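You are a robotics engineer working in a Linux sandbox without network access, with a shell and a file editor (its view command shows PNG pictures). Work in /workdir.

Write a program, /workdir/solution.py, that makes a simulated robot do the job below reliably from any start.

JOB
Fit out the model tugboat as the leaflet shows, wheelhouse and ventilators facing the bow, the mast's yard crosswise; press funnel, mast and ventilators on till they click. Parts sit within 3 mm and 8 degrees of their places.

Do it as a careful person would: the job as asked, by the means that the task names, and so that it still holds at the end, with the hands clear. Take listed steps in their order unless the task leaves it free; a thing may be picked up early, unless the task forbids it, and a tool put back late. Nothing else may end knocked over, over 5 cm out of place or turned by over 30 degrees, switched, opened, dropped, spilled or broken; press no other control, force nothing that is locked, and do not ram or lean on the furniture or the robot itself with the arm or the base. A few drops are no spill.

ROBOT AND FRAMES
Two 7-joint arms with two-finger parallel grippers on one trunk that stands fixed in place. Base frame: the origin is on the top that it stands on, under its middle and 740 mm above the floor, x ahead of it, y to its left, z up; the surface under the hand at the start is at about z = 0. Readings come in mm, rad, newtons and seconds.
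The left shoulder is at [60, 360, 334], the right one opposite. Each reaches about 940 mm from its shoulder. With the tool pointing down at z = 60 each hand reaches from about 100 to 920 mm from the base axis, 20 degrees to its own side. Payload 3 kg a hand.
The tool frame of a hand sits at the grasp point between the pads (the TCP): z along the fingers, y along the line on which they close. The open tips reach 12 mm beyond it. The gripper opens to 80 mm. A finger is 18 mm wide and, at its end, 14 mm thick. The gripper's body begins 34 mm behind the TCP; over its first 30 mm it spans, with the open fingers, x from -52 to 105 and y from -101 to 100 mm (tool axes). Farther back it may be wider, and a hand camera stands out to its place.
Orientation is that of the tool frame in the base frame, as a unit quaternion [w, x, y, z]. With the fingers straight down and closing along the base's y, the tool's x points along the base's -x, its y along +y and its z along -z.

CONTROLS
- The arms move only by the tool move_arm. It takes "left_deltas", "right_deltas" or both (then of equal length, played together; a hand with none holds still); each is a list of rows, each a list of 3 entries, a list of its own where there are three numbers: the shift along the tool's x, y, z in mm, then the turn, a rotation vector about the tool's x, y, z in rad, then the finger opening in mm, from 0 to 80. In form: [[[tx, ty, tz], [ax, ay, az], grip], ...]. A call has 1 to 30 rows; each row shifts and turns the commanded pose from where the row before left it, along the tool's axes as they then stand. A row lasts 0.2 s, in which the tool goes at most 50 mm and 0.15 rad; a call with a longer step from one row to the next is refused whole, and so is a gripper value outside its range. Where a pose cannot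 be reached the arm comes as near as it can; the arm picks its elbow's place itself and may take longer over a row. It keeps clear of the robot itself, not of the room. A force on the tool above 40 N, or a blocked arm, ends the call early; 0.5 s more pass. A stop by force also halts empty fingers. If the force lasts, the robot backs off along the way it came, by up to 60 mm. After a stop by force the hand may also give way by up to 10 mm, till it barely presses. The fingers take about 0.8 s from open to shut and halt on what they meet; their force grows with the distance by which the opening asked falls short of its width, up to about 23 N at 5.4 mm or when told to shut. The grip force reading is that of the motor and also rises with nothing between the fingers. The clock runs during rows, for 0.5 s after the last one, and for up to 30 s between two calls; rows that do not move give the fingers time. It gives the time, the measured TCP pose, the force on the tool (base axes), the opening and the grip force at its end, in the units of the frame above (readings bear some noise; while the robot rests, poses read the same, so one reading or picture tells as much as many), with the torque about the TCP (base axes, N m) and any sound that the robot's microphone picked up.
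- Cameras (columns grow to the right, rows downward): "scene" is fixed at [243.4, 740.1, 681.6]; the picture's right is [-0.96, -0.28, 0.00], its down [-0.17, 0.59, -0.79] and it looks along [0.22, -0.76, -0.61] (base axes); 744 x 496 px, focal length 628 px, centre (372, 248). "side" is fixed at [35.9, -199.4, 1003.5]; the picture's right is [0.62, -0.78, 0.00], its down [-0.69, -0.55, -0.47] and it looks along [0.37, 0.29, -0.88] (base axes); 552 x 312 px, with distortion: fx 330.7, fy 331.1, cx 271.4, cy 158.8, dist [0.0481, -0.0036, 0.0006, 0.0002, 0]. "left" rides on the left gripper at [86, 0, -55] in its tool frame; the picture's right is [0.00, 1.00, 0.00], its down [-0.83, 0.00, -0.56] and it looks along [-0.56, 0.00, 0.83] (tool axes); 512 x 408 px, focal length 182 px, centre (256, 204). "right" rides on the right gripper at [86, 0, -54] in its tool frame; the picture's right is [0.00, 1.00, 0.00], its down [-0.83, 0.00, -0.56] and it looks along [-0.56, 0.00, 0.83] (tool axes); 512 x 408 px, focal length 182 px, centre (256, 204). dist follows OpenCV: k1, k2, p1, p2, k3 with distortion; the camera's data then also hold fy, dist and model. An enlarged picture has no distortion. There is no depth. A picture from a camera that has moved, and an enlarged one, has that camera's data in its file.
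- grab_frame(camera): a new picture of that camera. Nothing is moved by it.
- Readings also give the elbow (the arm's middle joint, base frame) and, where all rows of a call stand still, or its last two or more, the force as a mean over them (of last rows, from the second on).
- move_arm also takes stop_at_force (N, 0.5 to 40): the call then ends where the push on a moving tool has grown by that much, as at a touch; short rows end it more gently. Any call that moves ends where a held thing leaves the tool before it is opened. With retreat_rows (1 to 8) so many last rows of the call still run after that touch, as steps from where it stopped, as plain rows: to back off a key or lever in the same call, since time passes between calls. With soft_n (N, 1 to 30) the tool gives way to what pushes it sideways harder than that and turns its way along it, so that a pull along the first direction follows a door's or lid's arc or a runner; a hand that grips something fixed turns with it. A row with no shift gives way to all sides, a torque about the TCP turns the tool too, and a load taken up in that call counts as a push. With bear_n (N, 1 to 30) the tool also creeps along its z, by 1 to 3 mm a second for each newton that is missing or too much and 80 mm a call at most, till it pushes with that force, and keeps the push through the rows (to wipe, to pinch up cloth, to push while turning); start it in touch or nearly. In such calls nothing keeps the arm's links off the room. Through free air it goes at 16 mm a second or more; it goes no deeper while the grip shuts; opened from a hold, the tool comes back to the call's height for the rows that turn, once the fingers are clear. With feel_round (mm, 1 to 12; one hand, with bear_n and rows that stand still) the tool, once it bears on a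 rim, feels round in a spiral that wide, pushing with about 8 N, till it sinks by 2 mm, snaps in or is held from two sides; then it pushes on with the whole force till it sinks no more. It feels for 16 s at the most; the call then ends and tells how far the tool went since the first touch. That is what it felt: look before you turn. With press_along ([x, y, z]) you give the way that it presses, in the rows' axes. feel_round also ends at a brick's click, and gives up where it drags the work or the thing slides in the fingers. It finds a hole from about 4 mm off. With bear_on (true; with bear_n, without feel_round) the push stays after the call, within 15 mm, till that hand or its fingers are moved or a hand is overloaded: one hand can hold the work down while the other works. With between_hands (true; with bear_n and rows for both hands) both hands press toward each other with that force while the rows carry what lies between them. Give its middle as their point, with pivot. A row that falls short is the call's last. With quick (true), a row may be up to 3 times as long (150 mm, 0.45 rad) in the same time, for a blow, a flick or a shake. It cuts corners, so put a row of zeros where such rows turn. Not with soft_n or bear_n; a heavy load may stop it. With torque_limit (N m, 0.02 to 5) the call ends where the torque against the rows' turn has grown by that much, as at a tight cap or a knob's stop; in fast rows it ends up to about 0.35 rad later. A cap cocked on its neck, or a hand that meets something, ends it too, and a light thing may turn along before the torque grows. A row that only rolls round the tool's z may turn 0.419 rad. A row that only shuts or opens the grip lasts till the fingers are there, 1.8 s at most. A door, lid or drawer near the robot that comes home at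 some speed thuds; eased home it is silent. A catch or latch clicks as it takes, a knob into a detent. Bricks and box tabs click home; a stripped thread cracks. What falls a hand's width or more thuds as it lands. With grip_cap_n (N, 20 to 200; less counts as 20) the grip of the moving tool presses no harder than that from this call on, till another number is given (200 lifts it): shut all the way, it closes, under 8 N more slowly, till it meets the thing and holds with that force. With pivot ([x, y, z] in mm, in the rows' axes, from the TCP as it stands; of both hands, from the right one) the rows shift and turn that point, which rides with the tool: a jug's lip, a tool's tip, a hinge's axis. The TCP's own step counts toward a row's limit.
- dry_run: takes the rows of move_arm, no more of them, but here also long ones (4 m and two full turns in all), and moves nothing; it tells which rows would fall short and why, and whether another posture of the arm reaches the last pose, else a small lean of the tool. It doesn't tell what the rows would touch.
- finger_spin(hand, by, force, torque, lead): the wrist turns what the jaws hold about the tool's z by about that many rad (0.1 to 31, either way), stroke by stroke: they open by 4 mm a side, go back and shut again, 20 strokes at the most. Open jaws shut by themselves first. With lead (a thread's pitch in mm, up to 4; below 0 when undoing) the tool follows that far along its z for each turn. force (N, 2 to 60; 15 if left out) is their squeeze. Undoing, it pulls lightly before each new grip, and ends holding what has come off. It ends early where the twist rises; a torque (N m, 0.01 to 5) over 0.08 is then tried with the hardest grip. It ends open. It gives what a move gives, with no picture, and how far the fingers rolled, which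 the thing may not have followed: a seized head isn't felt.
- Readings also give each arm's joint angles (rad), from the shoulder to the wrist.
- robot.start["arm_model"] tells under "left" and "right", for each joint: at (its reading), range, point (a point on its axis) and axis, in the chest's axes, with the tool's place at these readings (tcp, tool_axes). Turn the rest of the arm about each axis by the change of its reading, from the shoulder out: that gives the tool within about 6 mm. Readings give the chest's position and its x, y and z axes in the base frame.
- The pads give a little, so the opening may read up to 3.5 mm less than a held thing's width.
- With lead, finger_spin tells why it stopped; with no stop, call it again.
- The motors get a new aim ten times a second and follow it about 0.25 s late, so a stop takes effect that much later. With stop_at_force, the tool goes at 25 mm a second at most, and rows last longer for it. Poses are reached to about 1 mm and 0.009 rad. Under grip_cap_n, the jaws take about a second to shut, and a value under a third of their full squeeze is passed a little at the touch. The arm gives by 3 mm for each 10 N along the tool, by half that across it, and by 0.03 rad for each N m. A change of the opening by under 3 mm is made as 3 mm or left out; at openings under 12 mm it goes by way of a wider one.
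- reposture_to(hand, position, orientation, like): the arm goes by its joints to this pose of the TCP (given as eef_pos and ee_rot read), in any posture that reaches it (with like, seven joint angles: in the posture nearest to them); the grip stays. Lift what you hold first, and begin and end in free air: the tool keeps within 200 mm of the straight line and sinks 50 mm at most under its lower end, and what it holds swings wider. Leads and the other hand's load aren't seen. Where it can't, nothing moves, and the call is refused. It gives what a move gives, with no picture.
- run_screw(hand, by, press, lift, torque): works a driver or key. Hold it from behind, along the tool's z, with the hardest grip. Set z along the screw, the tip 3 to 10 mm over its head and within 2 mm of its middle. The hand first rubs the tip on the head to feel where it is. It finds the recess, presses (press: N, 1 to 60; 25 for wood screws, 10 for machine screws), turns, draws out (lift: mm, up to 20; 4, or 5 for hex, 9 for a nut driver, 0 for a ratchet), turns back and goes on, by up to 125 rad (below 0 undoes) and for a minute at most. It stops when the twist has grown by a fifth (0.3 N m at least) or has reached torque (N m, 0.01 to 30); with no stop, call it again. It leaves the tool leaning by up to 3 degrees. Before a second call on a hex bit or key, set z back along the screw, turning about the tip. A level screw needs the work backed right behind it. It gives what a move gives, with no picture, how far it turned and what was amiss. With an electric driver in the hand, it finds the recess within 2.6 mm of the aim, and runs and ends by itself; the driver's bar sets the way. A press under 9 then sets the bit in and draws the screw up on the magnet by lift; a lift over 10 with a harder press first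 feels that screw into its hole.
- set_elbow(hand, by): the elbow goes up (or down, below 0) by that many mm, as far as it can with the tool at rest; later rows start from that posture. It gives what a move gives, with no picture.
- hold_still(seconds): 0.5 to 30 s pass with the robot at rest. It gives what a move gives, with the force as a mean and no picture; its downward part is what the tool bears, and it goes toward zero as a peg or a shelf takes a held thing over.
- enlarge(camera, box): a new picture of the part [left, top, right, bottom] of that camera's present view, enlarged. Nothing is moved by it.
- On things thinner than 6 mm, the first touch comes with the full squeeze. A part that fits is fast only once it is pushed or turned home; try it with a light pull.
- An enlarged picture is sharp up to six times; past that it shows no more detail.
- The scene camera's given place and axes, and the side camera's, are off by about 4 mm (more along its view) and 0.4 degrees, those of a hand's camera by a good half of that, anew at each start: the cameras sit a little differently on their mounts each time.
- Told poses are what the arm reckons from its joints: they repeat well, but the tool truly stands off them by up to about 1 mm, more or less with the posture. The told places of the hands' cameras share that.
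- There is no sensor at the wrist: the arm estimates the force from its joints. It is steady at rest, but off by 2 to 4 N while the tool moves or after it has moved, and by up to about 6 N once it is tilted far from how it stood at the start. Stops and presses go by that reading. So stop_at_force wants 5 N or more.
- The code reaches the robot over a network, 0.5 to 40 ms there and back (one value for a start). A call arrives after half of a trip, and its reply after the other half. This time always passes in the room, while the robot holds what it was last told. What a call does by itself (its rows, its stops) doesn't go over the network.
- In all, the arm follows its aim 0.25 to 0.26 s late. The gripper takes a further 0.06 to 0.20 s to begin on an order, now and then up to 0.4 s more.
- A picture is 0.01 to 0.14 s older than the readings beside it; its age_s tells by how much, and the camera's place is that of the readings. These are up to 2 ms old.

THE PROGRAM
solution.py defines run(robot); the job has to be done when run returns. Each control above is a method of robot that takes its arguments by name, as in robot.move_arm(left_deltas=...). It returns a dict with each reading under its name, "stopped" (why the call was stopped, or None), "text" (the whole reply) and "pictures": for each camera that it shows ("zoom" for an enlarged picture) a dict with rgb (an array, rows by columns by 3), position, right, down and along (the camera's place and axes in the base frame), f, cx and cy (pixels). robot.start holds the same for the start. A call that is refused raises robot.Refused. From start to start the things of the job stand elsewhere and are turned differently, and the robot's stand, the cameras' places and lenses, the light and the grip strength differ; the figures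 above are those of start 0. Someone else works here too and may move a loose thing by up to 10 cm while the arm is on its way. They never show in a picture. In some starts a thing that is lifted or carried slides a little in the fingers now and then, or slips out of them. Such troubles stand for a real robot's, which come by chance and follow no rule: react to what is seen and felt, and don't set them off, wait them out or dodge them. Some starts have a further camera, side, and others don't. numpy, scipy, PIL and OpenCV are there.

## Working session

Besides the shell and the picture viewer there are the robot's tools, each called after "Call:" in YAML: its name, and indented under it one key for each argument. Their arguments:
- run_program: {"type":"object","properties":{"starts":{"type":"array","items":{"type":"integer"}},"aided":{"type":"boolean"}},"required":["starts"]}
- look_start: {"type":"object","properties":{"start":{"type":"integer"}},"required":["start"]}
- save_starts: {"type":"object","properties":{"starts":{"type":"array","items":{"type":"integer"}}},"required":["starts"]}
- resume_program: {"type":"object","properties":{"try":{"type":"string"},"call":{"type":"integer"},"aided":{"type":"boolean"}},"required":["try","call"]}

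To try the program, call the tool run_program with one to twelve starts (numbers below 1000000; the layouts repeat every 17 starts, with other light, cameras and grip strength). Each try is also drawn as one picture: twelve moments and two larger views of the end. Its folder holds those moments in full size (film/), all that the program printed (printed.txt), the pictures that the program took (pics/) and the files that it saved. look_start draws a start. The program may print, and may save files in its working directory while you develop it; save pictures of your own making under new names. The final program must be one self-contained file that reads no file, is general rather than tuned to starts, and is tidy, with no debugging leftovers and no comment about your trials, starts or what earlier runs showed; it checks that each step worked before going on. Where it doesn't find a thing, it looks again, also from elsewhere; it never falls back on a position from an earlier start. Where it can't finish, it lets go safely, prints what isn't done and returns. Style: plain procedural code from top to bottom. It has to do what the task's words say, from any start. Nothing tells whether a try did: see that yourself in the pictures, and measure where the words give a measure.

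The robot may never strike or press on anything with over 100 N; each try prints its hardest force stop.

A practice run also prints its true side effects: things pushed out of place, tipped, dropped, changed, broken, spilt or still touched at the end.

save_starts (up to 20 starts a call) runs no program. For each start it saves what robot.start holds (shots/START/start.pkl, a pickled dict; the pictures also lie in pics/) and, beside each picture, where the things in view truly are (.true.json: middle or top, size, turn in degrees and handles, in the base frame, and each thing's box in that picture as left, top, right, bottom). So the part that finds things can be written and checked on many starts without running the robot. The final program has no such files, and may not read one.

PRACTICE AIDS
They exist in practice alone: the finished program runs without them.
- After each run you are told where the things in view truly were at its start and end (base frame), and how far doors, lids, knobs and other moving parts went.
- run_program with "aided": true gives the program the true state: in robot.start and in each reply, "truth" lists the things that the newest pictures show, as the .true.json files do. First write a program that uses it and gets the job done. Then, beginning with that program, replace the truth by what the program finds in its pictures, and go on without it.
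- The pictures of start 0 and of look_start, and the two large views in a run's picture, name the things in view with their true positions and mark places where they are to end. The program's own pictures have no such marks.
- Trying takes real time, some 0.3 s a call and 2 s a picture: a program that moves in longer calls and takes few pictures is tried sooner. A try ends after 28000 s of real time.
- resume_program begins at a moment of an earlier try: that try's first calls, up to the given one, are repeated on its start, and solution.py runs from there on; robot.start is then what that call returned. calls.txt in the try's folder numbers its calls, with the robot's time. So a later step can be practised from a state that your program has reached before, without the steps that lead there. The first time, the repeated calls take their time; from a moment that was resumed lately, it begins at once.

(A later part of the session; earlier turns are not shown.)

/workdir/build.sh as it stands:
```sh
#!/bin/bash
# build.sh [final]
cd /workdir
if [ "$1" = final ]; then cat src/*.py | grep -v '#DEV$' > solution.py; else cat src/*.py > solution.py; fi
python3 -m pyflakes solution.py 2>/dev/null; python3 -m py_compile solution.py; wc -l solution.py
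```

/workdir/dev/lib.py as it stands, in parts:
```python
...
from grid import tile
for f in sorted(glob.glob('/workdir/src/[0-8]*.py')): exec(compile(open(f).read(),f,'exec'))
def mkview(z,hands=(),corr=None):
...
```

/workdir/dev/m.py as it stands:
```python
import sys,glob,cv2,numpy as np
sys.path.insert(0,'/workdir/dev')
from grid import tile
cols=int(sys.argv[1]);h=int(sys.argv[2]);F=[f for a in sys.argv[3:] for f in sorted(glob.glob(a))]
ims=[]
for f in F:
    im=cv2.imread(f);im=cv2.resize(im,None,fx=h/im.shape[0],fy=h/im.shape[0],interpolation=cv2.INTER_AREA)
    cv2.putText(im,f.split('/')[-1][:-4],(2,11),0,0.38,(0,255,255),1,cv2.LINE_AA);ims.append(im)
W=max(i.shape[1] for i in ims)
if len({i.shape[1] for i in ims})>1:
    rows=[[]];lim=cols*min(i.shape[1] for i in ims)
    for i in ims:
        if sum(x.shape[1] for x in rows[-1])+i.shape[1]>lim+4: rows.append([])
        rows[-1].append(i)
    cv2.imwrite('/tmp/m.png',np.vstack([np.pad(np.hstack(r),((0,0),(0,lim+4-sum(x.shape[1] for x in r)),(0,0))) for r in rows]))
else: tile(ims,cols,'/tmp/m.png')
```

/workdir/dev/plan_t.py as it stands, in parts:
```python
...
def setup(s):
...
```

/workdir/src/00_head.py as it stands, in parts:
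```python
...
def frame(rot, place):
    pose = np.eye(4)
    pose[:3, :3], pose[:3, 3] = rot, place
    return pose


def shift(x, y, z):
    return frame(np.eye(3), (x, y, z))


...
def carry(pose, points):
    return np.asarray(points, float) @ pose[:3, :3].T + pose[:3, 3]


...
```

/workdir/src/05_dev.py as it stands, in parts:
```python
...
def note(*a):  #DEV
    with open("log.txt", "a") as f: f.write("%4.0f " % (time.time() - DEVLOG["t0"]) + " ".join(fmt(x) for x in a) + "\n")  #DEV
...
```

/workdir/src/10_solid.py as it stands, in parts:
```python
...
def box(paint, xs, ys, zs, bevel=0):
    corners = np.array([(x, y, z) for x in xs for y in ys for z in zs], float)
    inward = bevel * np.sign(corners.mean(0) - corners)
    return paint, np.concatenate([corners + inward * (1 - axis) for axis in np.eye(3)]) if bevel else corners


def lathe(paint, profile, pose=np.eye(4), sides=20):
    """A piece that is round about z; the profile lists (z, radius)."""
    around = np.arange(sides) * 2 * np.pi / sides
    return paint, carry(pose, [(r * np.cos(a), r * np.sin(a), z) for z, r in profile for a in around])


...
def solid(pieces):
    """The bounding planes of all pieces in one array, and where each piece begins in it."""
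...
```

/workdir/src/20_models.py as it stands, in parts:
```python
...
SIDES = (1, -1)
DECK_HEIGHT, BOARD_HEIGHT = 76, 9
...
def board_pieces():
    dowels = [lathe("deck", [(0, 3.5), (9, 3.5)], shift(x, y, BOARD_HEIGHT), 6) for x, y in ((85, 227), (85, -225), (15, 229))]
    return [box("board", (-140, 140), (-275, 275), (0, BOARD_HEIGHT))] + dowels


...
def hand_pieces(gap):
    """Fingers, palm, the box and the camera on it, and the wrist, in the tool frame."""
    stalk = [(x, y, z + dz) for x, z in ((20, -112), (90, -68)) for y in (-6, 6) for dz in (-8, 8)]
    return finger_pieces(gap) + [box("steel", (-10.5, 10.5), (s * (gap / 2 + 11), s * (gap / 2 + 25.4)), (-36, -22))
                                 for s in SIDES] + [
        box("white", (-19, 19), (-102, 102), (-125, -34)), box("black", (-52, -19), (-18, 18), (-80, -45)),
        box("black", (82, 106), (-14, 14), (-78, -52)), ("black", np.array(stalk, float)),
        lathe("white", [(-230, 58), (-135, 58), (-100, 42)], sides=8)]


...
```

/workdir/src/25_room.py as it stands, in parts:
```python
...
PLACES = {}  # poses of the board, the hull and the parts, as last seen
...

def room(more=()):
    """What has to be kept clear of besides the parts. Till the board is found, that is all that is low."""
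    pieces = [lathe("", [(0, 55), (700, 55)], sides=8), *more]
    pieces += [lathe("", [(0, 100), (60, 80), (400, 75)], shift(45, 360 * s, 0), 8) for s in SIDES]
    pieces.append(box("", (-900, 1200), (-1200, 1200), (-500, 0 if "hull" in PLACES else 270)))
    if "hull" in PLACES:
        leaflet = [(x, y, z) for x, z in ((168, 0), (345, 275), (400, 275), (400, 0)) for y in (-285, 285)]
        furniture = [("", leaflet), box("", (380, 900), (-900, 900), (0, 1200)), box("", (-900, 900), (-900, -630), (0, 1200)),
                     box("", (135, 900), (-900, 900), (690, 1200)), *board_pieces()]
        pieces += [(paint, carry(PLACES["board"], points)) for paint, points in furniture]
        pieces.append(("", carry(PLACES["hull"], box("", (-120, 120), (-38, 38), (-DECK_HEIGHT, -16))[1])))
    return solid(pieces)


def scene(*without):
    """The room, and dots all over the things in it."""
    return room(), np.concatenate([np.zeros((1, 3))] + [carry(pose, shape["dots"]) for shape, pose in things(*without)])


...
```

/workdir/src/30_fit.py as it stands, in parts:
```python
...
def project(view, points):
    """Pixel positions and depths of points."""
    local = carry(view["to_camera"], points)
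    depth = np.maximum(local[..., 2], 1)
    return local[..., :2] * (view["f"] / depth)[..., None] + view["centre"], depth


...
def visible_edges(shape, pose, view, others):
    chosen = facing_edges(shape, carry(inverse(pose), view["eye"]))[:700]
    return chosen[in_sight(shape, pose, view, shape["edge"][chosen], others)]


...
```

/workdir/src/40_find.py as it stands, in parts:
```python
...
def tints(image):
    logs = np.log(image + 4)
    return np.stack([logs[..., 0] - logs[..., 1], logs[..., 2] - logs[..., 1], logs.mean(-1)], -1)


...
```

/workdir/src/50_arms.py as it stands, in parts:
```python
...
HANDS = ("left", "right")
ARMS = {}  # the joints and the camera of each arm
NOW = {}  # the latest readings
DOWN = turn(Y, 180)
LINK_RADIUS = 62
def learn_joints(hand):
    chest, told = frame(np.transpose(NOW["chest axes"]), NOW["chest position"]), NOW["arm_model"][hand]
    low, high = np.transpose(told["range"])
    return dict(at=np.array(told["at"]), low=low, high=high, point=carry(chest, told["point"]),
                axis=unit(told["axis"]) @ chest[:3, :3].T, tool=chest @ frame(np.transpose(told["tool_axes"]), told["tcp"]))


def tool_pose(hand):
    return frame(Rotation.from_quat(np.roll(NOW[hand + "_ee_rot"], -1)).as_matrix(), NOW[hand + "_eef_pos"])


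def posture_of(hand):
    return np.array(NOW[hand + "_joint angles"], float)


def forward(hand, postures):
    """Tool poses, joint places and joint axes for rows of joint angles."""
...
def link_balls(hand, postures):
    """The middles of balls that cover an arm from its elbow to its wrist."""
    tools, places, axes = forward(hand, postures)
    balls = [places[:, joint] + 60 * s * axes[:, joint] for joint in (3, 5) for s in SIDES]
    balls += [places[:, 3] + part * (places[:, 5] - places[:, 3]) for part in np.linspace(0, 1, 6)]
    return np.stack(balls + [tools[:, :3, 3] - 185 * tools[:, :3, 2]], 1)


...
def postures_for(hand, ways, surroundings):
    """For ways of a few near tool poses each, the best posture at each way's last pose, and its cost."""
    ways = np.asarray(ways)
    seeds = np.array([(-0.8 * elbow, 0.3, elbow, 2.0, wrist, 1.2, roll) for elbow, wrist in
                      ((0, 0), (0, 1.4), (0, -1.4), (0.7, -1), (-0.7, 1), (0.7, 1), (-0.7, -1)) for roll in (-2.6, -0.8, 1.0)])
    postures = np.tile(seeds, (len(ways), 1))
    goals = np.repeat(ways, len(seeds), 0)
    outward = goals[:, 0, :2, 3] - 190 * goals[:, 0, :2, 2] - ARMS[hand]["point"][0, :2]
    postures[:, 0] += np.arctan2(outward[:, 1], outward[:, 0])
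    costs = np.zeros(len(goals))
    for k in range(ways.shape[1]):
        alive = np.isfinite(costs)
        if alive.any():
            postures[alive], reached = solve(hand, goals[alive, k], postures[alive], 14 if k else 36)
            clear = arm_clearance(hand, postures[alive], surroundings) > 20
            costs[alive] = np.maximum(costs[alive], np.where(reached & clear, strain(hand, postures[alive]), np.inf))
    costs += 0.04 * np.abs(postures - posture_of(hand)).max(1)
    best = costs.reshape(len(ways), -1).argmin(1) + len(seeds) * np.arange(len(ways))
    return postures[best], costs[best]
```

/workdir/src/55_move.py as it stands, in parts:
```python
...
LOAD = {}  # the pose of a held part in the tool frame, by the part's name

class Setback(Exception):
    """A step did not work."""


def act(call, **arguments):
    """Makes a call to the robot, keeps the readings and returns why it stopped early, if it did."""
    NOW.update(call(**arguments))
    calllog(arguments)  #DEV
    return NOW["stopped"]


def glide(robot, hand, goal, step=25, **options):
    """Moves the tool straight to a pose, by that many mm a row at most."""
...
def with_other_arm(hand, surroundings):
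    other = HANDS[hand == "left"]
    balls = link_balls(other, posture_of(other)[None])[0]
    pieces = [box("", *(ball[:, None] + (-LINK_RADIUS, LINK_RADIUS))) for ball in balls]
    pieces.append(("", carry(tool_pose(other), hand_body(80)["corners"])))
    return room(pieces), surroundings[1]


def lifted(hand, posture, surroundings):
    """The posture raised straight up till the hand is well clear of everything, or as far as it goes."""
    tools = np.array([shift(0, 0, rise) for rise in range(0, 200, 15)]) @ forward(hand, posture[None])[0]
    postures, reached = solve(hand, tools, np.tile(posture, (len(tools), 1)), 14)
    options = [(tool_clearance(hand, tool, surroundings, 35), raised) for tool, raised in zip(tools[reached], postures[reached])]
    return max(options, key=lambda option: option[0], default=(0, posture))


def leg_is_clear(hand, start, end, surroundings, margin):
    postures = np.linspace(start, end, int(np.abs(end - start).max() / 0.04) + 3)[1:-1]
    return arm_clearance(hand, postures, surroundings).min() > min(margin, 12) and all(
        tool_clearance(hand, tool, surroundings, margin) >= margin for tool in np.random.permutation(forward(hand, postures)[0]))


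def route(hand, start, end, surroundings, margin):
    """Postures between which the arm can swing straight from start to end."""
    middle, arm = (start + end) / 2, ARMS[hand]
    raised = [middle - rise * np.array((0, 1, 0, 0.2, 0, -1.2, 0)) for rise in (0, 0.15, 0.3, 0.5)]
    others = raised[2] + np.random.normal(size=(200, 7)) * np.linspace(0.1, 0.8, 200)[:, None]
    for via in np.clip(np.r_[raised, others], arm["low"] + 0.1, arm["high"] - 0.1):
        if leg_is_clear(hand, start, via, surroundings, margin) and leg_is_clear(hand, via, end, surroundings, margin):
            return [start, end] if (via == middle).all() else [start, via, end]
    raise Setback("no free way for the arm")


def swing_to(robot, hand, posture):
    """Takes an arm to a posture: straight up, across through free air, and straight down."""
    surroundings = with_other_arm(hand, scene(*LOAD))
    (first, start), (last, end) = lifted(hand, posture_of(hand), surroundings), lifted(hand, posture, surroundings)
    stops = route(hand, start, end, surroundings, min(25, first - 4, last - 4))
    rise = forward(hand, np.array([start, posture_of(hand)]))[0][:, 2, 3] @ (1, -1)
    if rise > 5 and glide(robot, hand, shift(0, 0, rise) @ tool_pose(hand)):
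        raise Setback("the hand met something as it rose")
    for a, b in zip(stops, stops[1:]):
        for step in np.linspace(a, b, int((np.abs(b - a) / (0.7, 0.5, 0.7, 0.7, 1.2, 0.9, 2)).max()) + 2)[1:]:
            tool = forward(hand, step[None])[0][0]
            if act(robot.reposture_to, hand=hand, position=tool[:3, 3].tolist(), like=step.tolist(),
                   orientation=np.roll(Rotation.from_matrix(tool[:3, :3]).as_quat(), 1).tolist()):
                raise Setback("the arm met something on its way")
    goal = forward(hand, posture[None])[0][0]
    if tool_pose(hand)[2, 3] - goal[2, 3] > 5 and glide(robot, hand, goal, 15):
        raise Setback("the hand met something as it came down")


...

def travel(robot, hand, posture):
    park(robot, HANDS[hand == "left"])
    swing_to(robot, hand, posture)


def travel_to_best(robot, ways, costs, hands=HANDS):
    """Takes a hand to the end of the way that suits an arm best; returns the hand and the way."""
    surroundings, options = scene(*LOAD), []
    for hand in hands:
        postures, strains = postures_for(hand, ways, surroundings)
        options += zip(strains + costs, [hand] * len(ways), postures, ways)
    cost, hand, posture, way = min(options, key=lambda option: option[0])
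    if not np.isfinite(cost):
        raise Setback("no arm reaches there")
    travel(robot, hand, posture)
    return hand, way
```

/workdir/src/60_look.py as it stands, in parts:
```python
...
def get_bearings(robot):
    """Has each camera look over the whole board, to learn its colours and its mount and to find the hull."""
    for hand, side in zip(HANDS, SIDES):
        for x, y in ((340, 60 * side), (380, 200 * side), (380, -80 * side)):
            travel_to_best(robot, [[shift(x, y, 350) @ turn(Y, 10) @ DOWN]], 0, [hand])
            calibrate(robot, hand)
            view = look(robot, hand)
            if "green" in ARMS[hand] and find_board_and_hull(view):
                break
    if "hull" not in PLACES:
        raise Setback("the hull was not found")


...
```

```bash
cd /workdir/runs; for s in 20 21 26 29 19; do echo == $s; tail -3 011_start$s/log.txt | cut -c1-330; done; ls 011_start21 011_start21/film; python3 ../dev/m.py 3 260 '011_start21/film/*' | head -1
```

```text
== 20
   3 ~ rep r t1.5 [609.6 -267.8 399.2|-0.2 179.9 -1.4] F [ 1.7 -1.9 -1.6] g 80.00   
   4 ! rep r t2.6 [563.0 -316.2 412.7|0.4 -179.9 2.0] F [ 1.7 -2.5 -1.3] g 80.00  stopped (right hand): the force on the tool passed its limit at 40 N (the readings are from after the stop); the commanded pose is now the measured one 
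== 21
   3 ! rep r t1.8 [532.4 -327.5 413.2|0.2 179.5 -1.3] F [ 0.8  0.7 -0.5] g 80.10  stopped (right hand): the force on the tool passed its limit at 40 N (the readings are from after the stop); the commanded pose is now the measured one 
== 26
   2 ~ mov r t1.1 [630.2 -33.6 324.8|0.0 180.0 0.0] F [ 0.9 -0.1 -0.3] g 80.00   
   3 ~ rep r t2.6 [589.6 -204.5 394.0|-0.2 179.6 -2.0] F [0.7 0.7 0.4] g 80.00   
   4 ! rep r t3.8 [545.1 -280.2 412.5|-0.2 179.6 -2.0] F [0.2 0.9 0.2] g 80.00  stopped (right hand): the arm was blocked; the commanded pose is now the measured one 
== 29
  20 ~ rep r t16.9 [409.5 -243.2 385.1|0.4 -175.4 -2.8] F [0.  0.9 0.9] g 80.00   
  22 ~ rep r t18.5 [379.9 -419.4 409.8|0.5 -179.9 -0.4] F [-0.4  1.   1.3] g 80.00   
  23 ! rep l t19.8 [435.4 348.5 412.5|1.2 -177.4 3.5] F [-1.8  1.1  1.9] g 80.00  stopped (left hand): the arm was blocked (hand on something outside); the commanded pose is now the measured one 
== 19
  54 ~ rep l t26.8 [391.8 -147.1 248.2|30.5 -159.0 5.6] F [0.4 0.5 0.1] g 80.00   
  55 ~ rep l t28.3 [373.4 -303.2 132.0|61.4 -149.1 10.6] F [ 0.4 -0.1 -0.7] g 80.00   
  58 ~ mov l t30.5 [315.7 -247.5 130.5|62.0 -148.8 11.0] F [-0.3 -0.1 -1.4] g 80.00   
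011_start21:
calls.txt
film
film.png
log.txt
pics
printed.txt
solution.py

011_start21/film:
00_0s.png
01_0s.png
02_0s.png
03_0s.png
04_0s.png
05_0s.png
06_2s.png
07_2s.png
08_2s.png
09_2s.png
10_2s.png
11_2s.png
```

```bash
cd /workdir/runs; cat 011_start21/calls.txt;  python3 ../dev/m.py 2 380 '011_start21/film/11*' '011_start29/film/11*'; python3 -c "
import pickle,json,glob
for s in (0,4,12): 
    print(s,[ (t['name'],t['centre'],t.get('size')) for f in glob.glob(f'/workdir/shots/{s}/pics/*.true.json') for t in json.load(open(f))['things'] if 'leaf' in t['name']][:1])
"
```

```text
1 1.8 s reposture_to
0 [('tugboat leaflet', [614.0, 0.0, 133.0], [420.0, 193.0, 265.0])]
4 [('tugboat leaflet', [627.0, -29.0, 133.0], [420.0, 193.0, 265.0])]
12 [('tugboat leaflet', [519.0, 10.0, 133.0], [420.0, 193.0, 265.0])]
```

View /tmp/m.png

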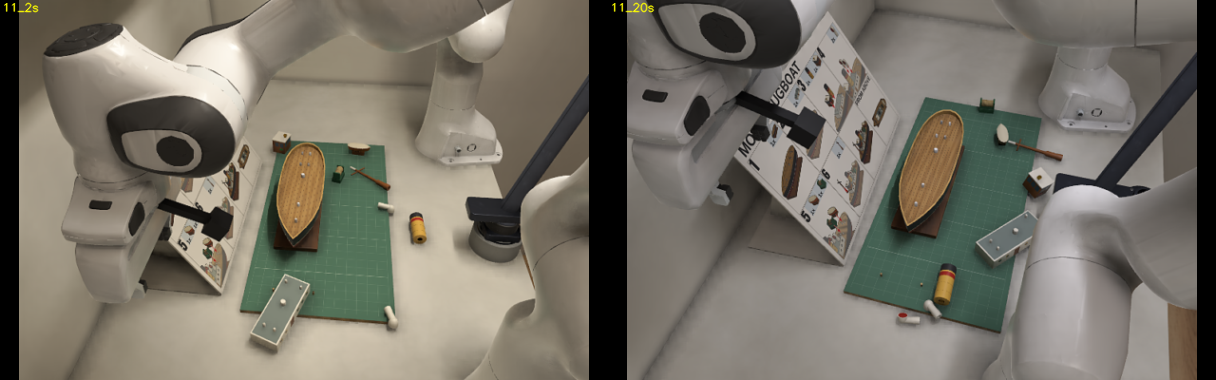

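```bash
cd /workdir; python3 - <<'E'
def sub(p,a,b):
    p='/workdir/src/'+p;s=open(p).read();assert a in s,(p,a);open(p,'w').write(s.replace(a,b))
sub('20_models.py','lathe("white", [(-230, 58), (-135, 58), (-100, 42)], sides=8)','lathe("white", [(-290, 52), (-135, 58), (-100, 42)], sides=8)')
s=open('/workdir/src/25_room.py').read()
a=s.index("def room");b=s.index("def scene")
s=s[:a]+'''def room(more=()):
    """What has to be kept clear of besides the parts. Till the hull is found, only a middle height is trusted."""
    pieces = [lathe("", [(0, 55), (700, 55)], sides=8), box("", (-900, 1200), (-1200, 1200), (-500, 0)), *more]
    pieces += [lathe("", [(0, 100), (60, 80), (400, 75)], shift(45, 360 * s, 0), 8) for s in SIDES]
    if "hull" not in PLACES:
        return solid(pieces + [box("", (0, 1200), (-1200, 1200), (0, 268)), box("", (370, 1200), (-1200, 1200), (695, 1200))])
    leaflet = [(x, y, z) for x, z in ((168, 0), (345, 275), (400, 275), (400, 0)) for y in (-285, 285)]
    walls = [box("", (380, 900), (-900, 900), (0, 1200)), box("", (-900, 900), (-900, -630), (0, 1200))]
    shelf = box("", (135, 900), (-900, 900), (690, 1200))
    pieces += [(paint, carry(PLACES["board"], points)) for paint, points in [("", leaflet), *walls, shelf, *board_pieces()]]
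    return solid(pieces + [("", carry(PLACES["hull"], box("", (-120, 120), (-38, 38), (-DECK_HEIGHT, -16))[1]))])


'''+s[b:]
open('/workdir/src/25_room.py','w').write(s)
sub('50_arms.py',"    return np.stack(balls + [tools[:, :3, 3] - 185 * tools[:, :3, 2]], 1)","    return np.stack(balls + [tools[:, :3, 3] - back * tools[:, :3, 2] for back in (170, 230)], 1)")
sub('50_arms.py','''    costs += 0.04 * np.abs(postures - posture_of(hand)).max(1)
''','''    costs += 0.04 * np.abs(postures - posture_of(hand)).max(1)
    for failed in ARMS[hand]["failed"]:
        costs += 3 * (np.abs(postures - failed).max(1) < 0.4)
''')
sub('50_arms.py','tool=chest @ frame(np.transpose(told["tool_axes"]), told["tcp"]))','tool=chest @ frame(np.transpose(told["tool_axes"]), told["tcp"]),\n                failed=[])')
sub('55_move.py','(-LINK_RADIUS, LINK_RADIUS)','(-LINK_RADIUS - 25, LINK_RADIUS + 25)')
s=open('/workdir/src/55_move.py').read()
a=s.index("def swing_to");b=s.index("def travel(")
s=s[:a]+'''def reposture(robot, hand, posture):
    """Swings an arm a short way by its joints; False if that is refused or stopped."""
    tool = forward(hand, posture[None])[0][0]
    try:
        return not act(robot.reposture_to, hand=hand, position=tool[:3, 3].tolist(), like=posture.tolist(),
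                       orientation=np.roll(Rotation.from_matrix(tool[:3, :3]).as_quat(), 1).tolist())
    except robot.Refused:
        note("! refused", hand, tool, posture, "from", posture_of(hand))  #DEV
        return False


def swing_to(robot, hand, posture):
    """Takes an arm to a posture: straight up, across through free air, and straight down."""
    surroundings = with_other_arm(hand, scene(*LOAD))
    (first, start), (last, end) = lifted(hand, posture_of(hand), surroundings), lifted(hand, posture, surroundings)
    stops = route(hand, start, end, surroundings, min(25, first - 4, last - 4))
    steps = [step for a, b in zip(stops, stops[1:])
             for step in np.linspace(a, b, int((np.abs(b - a) / (0.7, 0.5, 0.7, 0.7, 1.2, 0.9, 2)).max()) + 2)[1:]]
    here, raised, above, goal = forward(hand, np.array([posture_of(hand), start, end, posture]))[0]
    rise, sink = (raised - here)[2, 3], (above - goal)[2, 3]
    if (rise > 5 and glide(robot, hand, shift(0, 0, rise) @ tool_pose(hand))
            or not all(reposture(robot, hand, step) for step in steps) or sink > 5 and glide(robot, hand, goal, 15)):
        ARMS[hand]["failed"].append(posture)
        raise Setback("the arm could not go that way")


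def park(robot, hand):
    """Draws a hand back, high in front of its own shoulder."""
    home = shift(270, 400 if hand == "left" else -400, 550) @ DOWN
    if np.linalg.norm((tool_pose(hand) - home)[:3, 3]) > 20:
        swing_to(robot, hand, postures_for(hand, [[home]], scene(*LOAD))[0][0])


'''+s[b:]
open('/workdir/src/55_move.py','w').write(s)
sub('60_look.py','shift(x, y, 350)','shift(x, y, 335)')
sub('55_move.py','''    others = raised[2] + np.random.normal(size=(200, 7)) * np.linspace(0.1, 0.8, 200)[:, None]''','''    others = raised[1] + np.random.normal(size=(400, 7)) * np.linspace(0.1, 0.8, 400)[:, None]''')
sub('55_move.py','''        if leg_is_clear(hand, start, via, surroundings, margin) and''','''        if leg_is_clear(hand, via, start, surroundings, margin) and''')
E
cd dev; export OMP_NUM_THREADS=1 OPENBLAS_NUM_THREADS=1; cat > t1.py <<'E'
from plan_t import *
for s in range(0,17):
    setup(s);P=dict(PLACES);PLACES.clear();out=[]
    for hand in HANDS[::-1]:
        t=time.time()
        home = shift(270, 400 if hand == "left" else -400, 550) @ DOWN
        q,c=postures_for(hand,[[home]],scene());S=with_other_arm(hand,scene())
        (a,st),(b,en)=lifted(hand,posture_of(hand),S),lifted(hand,q[0],S)
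        try: r=route(hand,st,en,S,min(25,a-4,b-4))
        except Setback: r=[]
        out.append('%s %.0f %.0f n%d %.1fs'%(hand,a,b,len(r),time.time()-t))
        if len(r)==3: out.append(str(forward(hand,r[1][None])[0][0][:3,3].round()))
        NOW[hand+'_joint angles']=q[0];NOW[hand+'_eef_pos']=home[:3,3]
    print(s,*out)
print(q,c,forward(hand,q)[1][0].round())
E
python3 t1.py
```

```text
0 right 35 35 n0 0.7s left 35 35 n0 0.8s
1 right 35 35 n0 0.7s left 35 35 n3 0.5s [227. 390. 556.]
2 right 20 35 n3 0.6s [ 129. -427.  539.] left 35 35 n3 0.5s [ 59. 623. 527.]
3 right 35 35 n3 0.6s [ 321. -416.  427.] left 17 35 n0 0.6s
4 right 35 35 n0 0.6s left 35 35 n3 0.5s [231. 430. 346.]
5 right 35 35 n3 0.3s [ 288. -489.  315.] left 35 35 n0 0.6s
6 right 35 35 n3 0.5s [ 229. -422.  403.] left 35 35 n3 0.3s [166. 457. 430.]
7 right 29 35 n0 0.8s left 29 35 n0 0.5s
8 right 35 35 n0 0.6s left 35 35 n3 0.6s [ 87. 468. 560.]
9 right 35 35 n0 0.5s left 35 35 n3 0.3s [-208.  748.  380.]
10 right 28 35 n0 0.4s left 35 35 n3 0.2s [207. 425. 371.]
11 right 35 35 n3 0.5s [ -37. -623.  324.] left 35 35 n3 0.6s [265. 515. 522.]
12 right 35 35 n3 0.6s [  40. -563.  479.] left 35 35 n3 0.3s [285. 394. 376.]
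13 right 35 35 n0 0.6s left 17 35 n3 0.1s [246. 496. 373.]
14 right 35 35 n0 0.7s left 35 35 n3 0.3s [223. 349. 364.]
15 right 30 35 n3 0.5s [-173. -561.  375.] left 35 35 n0 0.7s
16 right 35 35 n0 0.7s left 35 35 n3 0.4s [279. 403. 382.]
[[-0.13 -1.   -0.02  2.3  -0.02  1.84 -0.15]] [0.03] [[  60.  360.  334.]
 [  60.  360.  334.]
 [-204.  324.  504.]
 [-160.  332.  574.]
 [ 183.  387.  757.]
 [ 183.  387.  757.]
 [ 270.  400.  650.]]
```

```bash
cd /workdir; cat > dev/ed.py <<'E'
def sub(p,a,b):
    p='/workdir/src/'+p;s=open(p).read();assert a in s,(p,a);open(p,'w').write(s.replace(a,b))
def cut(p,a,b,new):
    p='/workdir/src/'+p;s=open(p).read();i=s.index(a);j=s.index(b,i+1) if b else len(s);open(p,'w').write(s[:i]+new+s[j:])
E
cd dev; python3 - <<'E'
from ed import *
cut('55_move.py','def park(','def travel_to_best','''def parked(hand):
    return tool_pose(hand)[2, 3] > PARKING[2] - 30 and tool_pose(hand)[0, 3] < PARKING[0] + 30


def park(robot, hand):
    """Draws a hand back in front of its own shoulder, and raises it there, where no shelf is overhead."""
    if not parked(hand):
        top = shift(*PARKING * (1, 1 if hand == "left" else -1, 1)) @ DOWN
        swing_to(robot, hand, postures_for(hand, [[top, shift(0, 0, -PARKING_RISE) @ top]], scene(*LOAD))[0][0])
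        glide(robot, hand, top, 45)


def travel(robot, hand, posture):
    park(robot, HANDS[hand == "left"])
    if parked(hand):
        glide(robot, hand, shift(0, 0, -PARKING_RISE) @ tool_pose(hand), 45)
    swing_to(robot, hand, posture)


''')
sub('55_move.py','\n\n\nclass Setback','\nPARKING, PARKING_RISE = np.array([300, 400, 530]), 190\n\n\nclass Setback')
sub('25_room.py','box("", (370, 1200), (-1200, 1200), (695, 1200))])','box("", (385, 1200), (-1200, 1200), (695, 1200)),\n                               box("", (-900, 1200), (-1200, -570), (0, 1200))])')
sub('25_room.py','(-500, 0)), *more]','(-500, 0)),\n              box("", (-900, -260), (-1200, 1200), (0, 1200)), *more]')
sub('55_move.py','''    raised = [middle - rise * np.array((0, 1, 0, 0.2, 0, -1.2, 0)) for rise in (0, 0.15, 0.3, 0.5)]
    others = raised[1] + np.random.normal(size=(400, 7)) * np.linspace(0.1, 0.8, 400)[:, None]''','''    raised = [middle - rise * np.array((0, 1, 0, 0.2, 0, -1.2, 0)) for rise in (0, 0.1, -0.1, 0.25, 0.45)]
    others = raised[1] + np.random.normal(size=(600, 7)) * np.outer(np.linspace(0.05, 0.6, 600), (1, 1, 1, 1, 2, 1, 2))''')
E
sed -i 's/home = shift(270, 400 if hand == "left" else -400, 550) @ DOWN/home = shift(300, 400 if hand == "left" else -400, 340) @ DOWN/' t1.py;  python3 t1.py
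```

```text
0 right 35 35 n2 0.1s left 35 35 n3 0.1s [379. 333. 353.]
1 right 35 35 n3 0.1s [ 477. -280.  349.] left 35 35 n3 0.1s [424. 392. 366.]
2 right 20 35 n3 0.1s [ 465. -342.  363.] left 35 35 n3 0.1s [417. 324. 359.]
3 right 35 35 n3 0.1s [ 466. -303.  351.] left 17 35 n3 0.1s [288. 359. 329.]
4 right 35 35 n3 0.1s [ 498. -332.  364.] left 35 35 n3 0.1s [405. 345. 352.]
5 right 35 35 n2 0.1s left 35 35 n3 0.1s [336. 284. 359.]
6 right 35 35 n2 0.1s left 35 35 n3 0.1s [426. 399. 360.]
7 right 29 35 n3 0.1s [ 421. -325.  344.] left 29 35 n3 0.1s [351. 355. 333.]
8 right 35 35 n3 0.1s [ 488. -318.  367.] left 35 35 n3 0.1s [423. 377. 352.]
9 right 35 35 n3 0.1s [ 503. -249.  365.] left 35 35 n2 0.1s
10 right 28 35 n3 0.1s [ 452. -295.  354.] left 35 35 n2 0.1s
11 right 35 35 n3 0.1s [ 488. -336.  346.] left 35 35 n3 0.1s [371. 315. 335.]
12 right 35 35 n3 0.1s [ 475. -305.  341.] left 35 35 n3 0.1s [411. 366. 353.]
13 right 35 35 n3 0.1s [ 466. -238.  361.] left 17 35 n3 0.1s [361. 431. 364.]
14 right 35 35 n3 0.1s [ 476. -337.  343.] left 35 35 n3 0.1s [400. 352. 349.]
15 right 30 35 n3 0.1s [ 439. -278.  352.] left 35 35 n3 0.1s [432. 402. 362.]
16 right 35 35 n3 0.1s [ 462. -245.  342.] left 35 35 n2 0.1s
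[[ 0.61 -1.29 -0.6   2.84 -0.57  1.55  0.44]] [0.72] [[  60.  360.  334.]
 [  60.  360.  334.]
 [-189.  534.  421.]
 [-147.  561.  486.]
 [ 220.  437.  547.]
 [ 220.  437.  547.]
 [ 300.  400.  440.]]
```

```bash
cd /workdir/dev; python3 - <<'E'
from ed import *
sub('55_move.py','np.array([300, 400, 530]), 190','np.array([315, 410, 530]), 165')
sub('25_room.py','(-900, -260)','(-900, -350)')
E
sed -i 's/home = shift(300, 400 if hand == "left" else -400, 340) @ DOWN/home = shift(315, 410 if hand == "left" else -410, 365) @ DOWN/' t1.py;  python3 t1.py | tail -12; cd ..; ./build.sh
cat > dev/data.py <<'E'
from lib import *
def loadview(d,n):
    v=pickle.load(open(f'{d}/v{n:03d}.pkl','rb'));im=cv2.imdecode(v.pop('jpg'),1).astype(np.float32)
    v.update(image=im,tint=tints(im)-(v['green'] if v['green'] is not None else 0),hands=[(solid(hand_pieces(v['gap'])[:9]),v['tool'])],n=n)
    return v
def datasets(): return [os.path.dirname(f) for f in sorted(glob.glob('/workdir/runs/01[12]_*/index.pkl'))]
def overlay(view,items,others=(),h=150):
    im=np.ascontiguousarray(np.clip(255*(view["image"][:,:,::-1]/255.*1.15)**0.7,0,255).astype(np.uint8))
    for shape,pose in items:
        if pose is None: continue
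        for u,v in project(view,carry(pose,shape["edge"][visible_edges(shape,pose,view,list(others))]))[0]:
            cv2.circle(im,(int(u*16),int(v*16)),16,(255,0,255),-1,cv2.LINE_AA,4)
    return cv2.resize(im,None,fx=h/408,fy=h/408,interpolation=cv2.INTER_AREA)
def label(im,t):
    cv2.putText(im,t,(2,11),0,0.38,(0,255,255),1,cv2.LINE_AA);return im
E
```

```text
12 right 35 35 n3 0.1s [ 489. -310.  347.] left 35 35 n2 0.1s
13 right 35 35 n3 0.1s [ 397. -253.  331.] left 17 35 n2 0.1s
14 right 35 35 n3 0.1s [ 489. -343.  349.] left 35 35 n2 0.1s
15 right 30 35 n3 0.1s [ 452. -281.  359.] left 35 35 n2 0.1s
16 right 35 35 n3 0.1s [ 476. -247.  348.] left 35 35 n2 0.1s
[[-0.19 -1.   -0.    2.79 -0.    1.35 -0.19]] [0.29] [[  60.  360.  334.]
 [  60.  360.  334.]
 [-201.  310.  505.]
 [-157.  319.  575.]
 [ 229.  393.  572.]
 [ 229.  393.  572.]
 [ 315.  410.  465.]]
1210 solution.py
```

Call:
run_program:
  starts: [19,20,21,29,30,33]
  aided: true

```text
start 19: the program crashed; ended at 0 s after 0 calls; force stops 0; side effects: none; picture: runs/012_start19/film.png
truly, at the start (base frame, mm): deckhouse middle [203.0, 52.0, 27.0], turned 106.0 degrees; wheelhouse middle [230.0, -229.0, 34.0], turned -162.0 degrees; towing winch middle [276.0, -129.0, 24.0], turned 75.0 degrees; lifeboat middle [226.0, -304.0, 23.0], turned -44.0 degrees; funnel middle [287.0, 195.0, 23.0], turned 24.0 degrees; cowl ventilator middle [277.0, -14.0, 16.0], turned -129.0 degrees; cowl ventilator middle [286.0, 47.0, 16.0], turned 0.0 degrees; mast middle [287.0, -308.0, 14.0], turned -96.0 degrees; tugboat leaflet middle [560.0, -102.0, 133.0], turned -91.0 degrees; tugboat hull middle [360.0, -59.0, 47.0], turned -90.0 degrees; green project board middle [305.0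, -59.0, 9.0], turned -90.0 degrees
truly, at the end (base frame, mm): deckhouse middle [203.0, 52.0, 27.0], turned 106.0 degrees; wheelhouse middle [230.0, -229.0, 34.0], turned -162.0 degrees; towing winch middle [276.0, -129.0, 24.0], turned 75.0 degrees; lifeboat middle [226.0, -304.0, 23.0], turned -44.0 degrees; funnel middle [287.0, 195.0, 23.0], turned 24.0 degrees; cowl ventilator middle [277.0, -14.0, 16.0], turned -129.0 degrees; cowl ventilator middle [286.0, 47.0, 16.0], turned 0.0 degrees; mast middle [287.0, -308.0, 14.0], turned -96.0 degrees; tugboat leaflet middle [560.0, -102.0, 133.0], turned -91.0 degrees; tugboat hull middle [360.0, -59.0, 47.0], turned -90.0 degrees; green project board middle [305.0, -59.0, 9.0], turned -90.0 degrees
Traceback (most recent call last):
  File "solution.py", line 1189, in run
    get_bearings(robot)
    ~~~~~~~~~~~~^^^^^^^
  File "solution.py", line 975, in get_bearings
    travel_to_best(robot, [[shift(x, y, 335) @ turn(Y, 10) @ DOWN]], 0, [hand])
    ~~~~~~~~~~~~~~^^^^^^^^^^^^^^^^^^^^^^^^^^^^^^^^^^^^^^^^^^^^^^^^^^^^^^^^^^^^^
  File "solution.py", line 880, in travel_to_best
    travel(robot, hand, posture)
    ~~~~~~^^^^^^^^^^^^^^^^^^^^^^
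  File "solution.py", line 865, in travel
    park(robot, HANDS[hand == "left"])
    ~~~~^^^^^^^^^^^^^^^^^^^^^^^^^^^^^^
  File "solution.py", line 860, in park
    swing_to(robot, hand, postures_for(hand, [[top, shift(0, 0, -PARKING_RISE) @ top]], scene(*LOAD))[0][0])
    ~~~~~~~~^^^^^^^^^^^^^^^^^^^^^^^^^^^^^^^^^^^^^^^^^^^^^^^^^^^^^^^^^^^^^^^^^^^^^^^^^^^^^^^^^^^^^^^^^^^^^^^^
  File "solution.py", line 841, in swing_to
    stops = route(hand, start, end, surroundings, min(25, first - 4, last - 4))
  File "solution.py", line 823, in route
    raise Setback("no free way for the arm")
<run_path>.Setback: no free way for the arm

start 20: the program crashed; ended at 0 s after 0 calls; force stops 0; side effects: none; picture: runs/012_start20/film.png
truly, at the start (base frame, mm): deckhouse middle [205.0, 221.0, 25.0], turned -108.0 degrees; wheelhouse middle [229.0, -58.0, 34.0], turned -39.0 degrees; towing winch middle [286.0, -212.0, 24.0], turned 138.0 degrees; lifeboat middle [306.0, -39.0, 23.0], turned 47.0 degrees; funnel middle [330.0, 175.0, 23.0], turned -84.0 degrees; cowl ventilator middle [174.0, 138.0, 7.0], turned 2.0 degrees; cowl ventilator middle [285.0, 97.0, 16.0], turned -151.0 degrees; mast middle [233.0, -232.0, 14.0], turned 118.0 degrees; tugboat leaflet middle [615.0, -29.0, 133.0], turned -89.0 degrees; tugboat hull middle [410.0, -9.0, 47.0], turned -90.0 degrees
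truly, at the end (base frame, mm): deckhouse middle [205.0, 221.0, 25.0], turned -108.0 degrees; wheelhouse middle [229.0, -58.0, 34.0], turned -39.0 degrees; towing winch middle [286.0, -212.0, 24.0], turned 138.0 degrees; lifeboat middle [306.0, -39.0, 23.0], turned 47.0 degrees; funnel middle [330.0, 175.0, 23.0], turned -84.0 degrees; cowl ventilator middle [174.0, 138.0, 7.0], turned 2.0 degrees; cowl ventilator middle [285.0, 97.0, 16.0], turned -151.0 degrees; mast middle [233.0, -232.0, 14.0], turned 118.0 degrees; tugboat leaflet middle [615.0, -29.0, 133.0], turned -89.0 degrees; tugboat hull middle [410.0, -9.0, 47.0], turned -90.0 degrees
Traceback (most recent call last):
  File "solution.py", line 1189, in run
    get_bearings(robot)
    ~~~~~~~~~~~~^^^^^^^
  File "solution.py", line 975, in get_bearings
    travel_to_best(robot, [[shift(x, y, 335) @ turn(Y, 10) @ DOWN]], 0, [hand])
    ~~~~~~~~~~~~~~^^^^^^^^^^^^^^^^^^^^^^^^^^^^^^^^^^^^^^^^^^^^^^^^^^^^^^^^^^^^^
  File "solution.py", line 880, in travel_to_best
    travel(robot, hand, posture)
    ~~~~~~^^^^^^^^^^^^^^^^^^^^^^
  File "solution.py", line 865, in travel
    park(robot, HANDS[hand == "left"])
    ~~~~^^^^^^^^^^^^^^^^^^^^^^^^^^^^^^
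  File "solution.py", line 860, in park
    swing_to(robot, hand, postures_for(hand, [[top, shift(0, 0, -PARKING_RISE) @ top]], scene(*LOAD))[0][0])
    ~~~~~~~~^^^^^^^^^^^^^^^^^^^^^^^^^^^^^^^^^^^^^^^^^^^^^^^^^^^^^^^^^^^^^^^^^^^^^^^^^^^^^^^^^^^^^^^^^^^^^^^^
  File "solution.py", line 841, in swing_to
    stops = route(hand, start, end, surroundings, min(25, first - 4, last - 4))
  File "solution.py", line 823, in route
    raise Setback("no free way for the arm")
<run_path>.Setback: no free way for the arm

start 21: the program crashed; ended at 0 s after 0 calls; force stops 0; side effects: none; picture: runs/012_start21/film.png
truly, at the start (base frame, mm): deckhouse middle [418.0, 221.0, 26.0], turned -110.0 degrees; wheelhouse middle [484.0, -292.0, 34.0], turned -16.0 degrees; towing winch middle [332.0, -181.0, 24.0], turned -16.0 degrees; lifeboat middle [284.0, -291.0, 23.0], turned -97.0 degrees; funnel middle [156.0, -22.0, 14.0], turned 2.0 degrees; cowl ventilator middle [220.0, -80.0, 16.0], turned -11.0 degrees; cowl ventilator middle [224.0, 211.0, 16.0], turned -67.0 degrees; mast middle [258.0, -186.0, 14.0], turned -97.0 degrees; tugboat leaflet middle [627.0, -29.0, 133.0], turned -91.0 degrees; tugboat hull middle [410.0, -59.0, 47.0], turned -90.0 degrees
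truly, at the end (base frame, mm): deckhouse middle [418.0, 221.0, 26.0], turned -110.0 degrees; wheelhouse middle [484.0, -292.0, 34.0], turned -16.0 degrees; towing winch middle [332.0, -181.0, 24.0], turned -16.0 degrees; lifeboat middle [284.0, -291.0, 23.0], turned -97.0 degrees; funnel middle [156.0, -22.0, 14.0], turned 2.0 degrees; cowl ventilator middle [220.0, -80.0, 16.0], turned -11.0 degrees; cowl ventilator middle [224.0, 211.0, 16.0], turned -67.0 degrees; mast middle [258.0, -186.0, 14.0], turned -97.0 degrees; tugboat leaflet middle [627.0, -29.0, 133.0], turned -91.0 degrees; tugboat hull middle [410.0, -59.0, 47.0], turned -90.0 degrees
Traceback (most recent call last):
  File "solution.py", line 1189, in run
    get_bearings(robot)
    ~~~~~~~~~~~~^^^^^^^
  File "solution.py", line 975, in get_bearings
    travel_to_best(robot, [[shift(x, y, 335) @ turn(Y, 10) @ DOWN]], 0, [hand])
    ~~~~~~~~~~~~~~^^^^^^^^^^^^^^^^^^^^^^^^^^^^^^^^^^^^^^^^^^^^^^^^^^^^^^^^^^^^^
  File "solution.py", line 880, in travel_to_best
    travel(robot, hand, posture)
    ~~~~~~^^^^^^^^^^^^^^^^^^^^^^
  File "solution.py", line 865, in travel
    park(robot, HANDS[hand == "left"])
    ~~~~^^^^^^^^^^^^^^^^^^^^^^^^^^^^^^
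  File "solution.py", line 860, in park
    swing_to(robot, hand, postures_for(hand, [[top, shift(0, 0, -PARKING_RISE) @ top]], scene(*LOAD))[0][0])
    ~~~~~~~~^^^^^^^^^^^^^^^^^^^^^^^^^^^^^^^^^^^^^^^^^^^^^^^^^^^^^^^^^^^^^^^^^^^^^^^^^^^^^^^^^^^^^^^^^^^^^^^^
  File "solution.py", line 841, in swing_to
    stops = route(hand, start, end, surroundings, min(25, first - 4, last - 4))
  File "solution.py", line 823, in route
    raise Setback("no free way for the arm")
<run_path>.Setback: no free way for the arm

start 29: the program crashed; ended at 0 s after 0 calls; force stops 0; side effects: none; picture: runs/012_start29/film.png
truly, at the start (base frame, mm): deckhouse middle [130.0, 84.0, 27.0], turned -129.0 degrees; wheelhouse middle [99.0, -65.0, 30.0], turned -128.0 degrees; towing winch middle [244.0, -276.0, 24.0], turned 98.0 degrees; lifeboat middle [193.0, -184.0, 23.0], turned 16.0 degrees; funnel middle [224.0, 212.0, 23.0], turned -81.0 degrees; cowl ventilator middle [235.0, 260.0, 16.0], turned 142.0 degrees; cowl ventilator middle [269.0, 286.0, 7.0], turned 101.0 degrees; mast middle [117.0, -172.0, 12.0], turned -116.0 degrees; tugboat leaflet middle [519.0, 11.0, 133.0], turned -87.0 degrees; tugboat hull middle [310.0, -9.0, 47.0], turned -90.0 degrees
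truly, at the end (base frame, mm): deckhouse middle [130.0, 84.0, 27.0], turned -129.0 degrees; wheelhouse middle [99.0, -65.0, 30.0], turned -128.0 degrees; towing winch middle [244.0, -276.0, 24.0], turned 98.0 degrees; lifeboat middle [193.0, -184.0, 23.0], turned 16.0 degrees; funnel middle [224.0, 212.0, 23.0], turned -81.0 degrees; cowl ventilator middle [235.0, 260.0, 16.0], turned 142.0 degrees; cowl ventilator middle [269.0, 286.0, 7.0], turned 101.0 degrees; mast middle [117.0, -172.0, 12.0], turned -116.0 degrees; tugboat leaflet middle [519.0, 11.0, 133.0], turned -87.0 degrees; tugboat hull middle [310.0, -9.0, 47.0], turned -90.0 degrees
Traceback (most recent call last):
  File "solution.py", line 1189, in run
    get_bearings(robot)
    ~~~~~~~~~~~~^^^^^^^
  File "solution.py", line 975, in get_bearings
    travel_to_best(robot, [[shift(x, y, 335) @ turn(Y, 10) @ DOWN]], 0, [hand])
    ~~~~~~~~~~~~~~^^^^^^^^^^^^^^^^^^^^^^^^^^^^^^^^^^^^^^^^^^^^^^^^^^^^^^^^^^^^^
  File "solution.py", line 880, in travel_to_best
    travel(robot, hand, posture)
    ~~~~~~^^^^^^^^^^^^^^^^^^^^^^
  File "solution.py", line 865, in travel
    park(robot, HANDS[hand == "left"])
    ~~~~^^^^^^^^^^^^^^^^^^^^^^^^^^^^^^
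  File "solution.py", line 860, in park
    swing_to(robot, hand, postures_for(hand, [[top, shift(0, 0, -PARKING_RISE) @ top]], scene(*LOAD))[0][0])
    ~~~~~~~~^^^^^^^^^^^^^^^^^^^^^^^^^^^^^^^^^^^^^^^^^^^^^^^^^^^^^^^^^^^^^^^^^^^^^^^^^^^^^^^^^^^^^^^^^^^^^^^^
  File "solution.py", line 841, in swing_to
    stops = route(hand, start, end, surroundings, min(25, first - 4, last - 4))
  File "solution.py", line 823, in route
    raise Setback("no free way for the arm")
<run_path>.Setback: no free way for the arm

start 30: the program crashed; ended at 0 s after 0 calls; force stops 0; side effects: none; picture: runs/012_start30/film.png
truly, at the start (base frame, mm): deckhouse middle [373.0, 247.0, 27.0], turned 156.0 degrees; wheelhouse middle [315.0, -258.0, 34.0], turned -27.0 degrees; towing winch middle [328.0, -102.0, 24.0], turned 97.0 degrees; lifeboat middle [261.0, -250.0, 23.0], turned 172.0 degrees; funnel middle [264.0, 259.0, 23.0], turned -118.0 degrees; cowl ventilator middle [205.0, 76.0, 11.0], turned 119.0 degrees; cowl ventilator middle [221.0, 255.0, 16.0], turned 113.0 degrees; mast middle [209.0, -177.0, 11.0], turned 175.0 degrees; tugboat leaflet middle [619.0, -16.0, 133.0], turned -91.0 degrees; tugboat hull middle [410.0, -9.0, 47.0], turned -90.0 degrees; green project board middle [355.0, -9.0, 9.0], turned -90.0 degrees
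truly, at the end (base frame, mm): deckhouse middle [373.0, 247.0, 27.0], turned 156.0 degrees; wheelhouse middle [315.0, -258.0, 34.0], turned -27.0 degrees; towing winch middle [328.0, -102.0, 24.0], turned 97.0 degrees; lifeboat middle [261.0, -250.0, 23.0], turned 172.0 degrees; funnel middle [264.0, 259.0, 23.0], turned -118.0 degrees; cowl ventilator middle [205.0, 76.0, 11.0], turned 119.0 degrees; cowl ventilator middle [221.0, 255.0, 16.0], turned 113.0 degrees; mast middle [209.0, -177.0, 11.0], turned 175.0 degrees; tugboat leaflet middle [619.0, -16.0, 133.0], turned -91.0 degrees; tugboat hull middle [410.0, -9.0, 47.0], turned -90.0 degrees; green project board middle [355.0, -9.0, 9.0], turned -90.0 degrees
Traceback (most recent call last):
  File "solution.py", line 1189, in run
    get_bearings(robot)
    ~~~~~~~~~~~~^^^^^^^
  File "solution.py", line 975, in get_bearings
    travel_to_best(robot, [[shift(x, y, 335) @ turn(Y, 10) @ DOWN]], 0, [hand])
    ~~~~~~~~~~~~~~^^^^^^^^^^^^^^^^^^^^^^^^^^^^^^^^^^^^^^^^^^^^^^^^^^^^^^^^^^^^^
  File "solution.py", line 880, in travel_to_best
    travel(robot, hand, posture)
    ~~~~~~^^^^^^^^^^^^^^^^^^^^^^
  File "solution.py", line 865, in travel
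    park(robot, HANDS[hand == "left"])
    ~~~~^^^^^^^^^^^^^^^^^^^^^^^^^^^^^^
  File "solution.py", line 860, in park
    swing_to(robot, hand, postures_for(hand, [[top, shift(0, 0, -PARKING_RISE) @ top]], scene(*LOAD))[0][0])
    ~~~~~~~~^^^^^^^^^^^^^^^^^^^^^^^^^^^^^^^^^^^^^^^^^^^^^^^^^^^^^^^^^^^^^^^^^^^^^^^^^^^^^^^^^^^^^^^^^^^^^^^^
  File "solution.py", line 841, in swing_to
    stops = route(hand, start, end, surroundings, min(25, first - 4, last - 4))
  File "solution.py", line 823, in route
    raise Setback("no free way for the arm")
<run_path>.Setback: no free way for the arm

start 33: the program crashed; ended at 0 s after 0 calls; force stops 0; side effects: none; picture: runs/012_start33/film.png
truly, at the start (base frame, mm): deckhouse middle [209.0, 145.0, 26.0], turned 132.0 degrees; wheelhouse middle [412.0, -184.0, 34.0], turned 31.0 degrees; towing winch middle [179.0, 55.0, 11.0], turned -24.0 degrees; lifeboat middle [304.0, -188.0, 23.0], turned 177.0 degrees; funnel middle [258.0, 293.0, 23.0], turned -32.0 degrees; cowl ventilator middle [303.0, 261.0, 16.0], turned 21.0 degrees; cowl ventilator middle [404.0, 283.0, 16.0], turned 22.0 degrees; mast middle [475.0, -239.0, 12.0], turned -158.0 degrees; tugboat leaflet middle [630.0, 70.0, 133.0], turned -89.0 degrees; tugboat hull middle [410.0, 41.0, 47.0], turned -90.0 degrees; green project board middle [355.0, 41.0, 9.0], turned -90.0 degrees
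truly, at the end (base frame, mm): deckhouse middle [209.0, 145.0, 26.0], turned 132.0 degrees; wheelhouse middle [412.0, -184.0, 34.0], turned 31.0 degrees; towing winch middle [179.0, 55.0, 11.0], turned -24.0 degrees; lifeboat middle [304.0, -188.0, 23.0], turned 177.0 degrees; funnel middle [258.0, 293.0, 23.0], turned -32.0 degrees; cowl ventilator middle [303.0, 261.0, 16.0], turned 21.0 degrees; cowl ventilator middle [404.0, 283.0, 16.0], turned 22.0 degrees; mast middle [475.0, -239.0, 12.0], turned -158.0 degrees; tugboat leaflet middle [630.0, 70.0, 133.0], turned -89.0 degrees; tugboat hull middle [410.0, 41.0, 47.0], turned -90.0 degrees; green project board middle [355.0, 41.0, 9.0], turned -90.0 degrees
Traceback (most recent call last):
  File "solution.py", line 1189, in run
    get_bearings(robot)
    ~~~~~~~~~~~~^^^^^^^
  File "solution.py", line 975, in get_bearings
    travel_to_best(robot, [[shift(x, y, 335) @ turn(Y, 10) @ DOWN]], 0, [hand])
    ~~~~~~~~~~~~~~^^^^^^^^^^^^^^^^^^^^^^^^^^^^^^^^^^^^^^^^^^^^^^^^^^^^^^^^^^^^^
  File "solution.py", line 880, in travel_to_best
    travel(robot, hand, posture)
    ~~~~~~^^^^^^^^^^^^^^^^^^^^^^
  File "solution.py", line 865, in travel
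    park(robot, HANDS[hand == "left"])
    ~~~~^^^^^^^^^^^^^^^^^^^^^^^^^^^^^^
  File "solution.py", line 860, in park
    swing_to(robot, hand, postures_for(hand, [[top, shift(0, 0, -PARKING_RISE) @ top]], scene(*LOAD))[0][0])
    ~~~~~~~~^^^^^^^^^^^^^^^^^^^^^^^^^^^^^^^^^^^^^^^^^^^^^^^^^^^^^^^^^^^^^^^^^^^^^^^^^^^^^^^^^^^^^^^^^^^^^^^^
  File "solution.py", line 841, in swing_to
    stops = route(hand, start, end, surroundings, min(25, first - 4, last - 4))
  File "solution.py", line 823, in route
    raise Setback("no free way for the arm")
<run_path>.Setback: no free way for the arm
```

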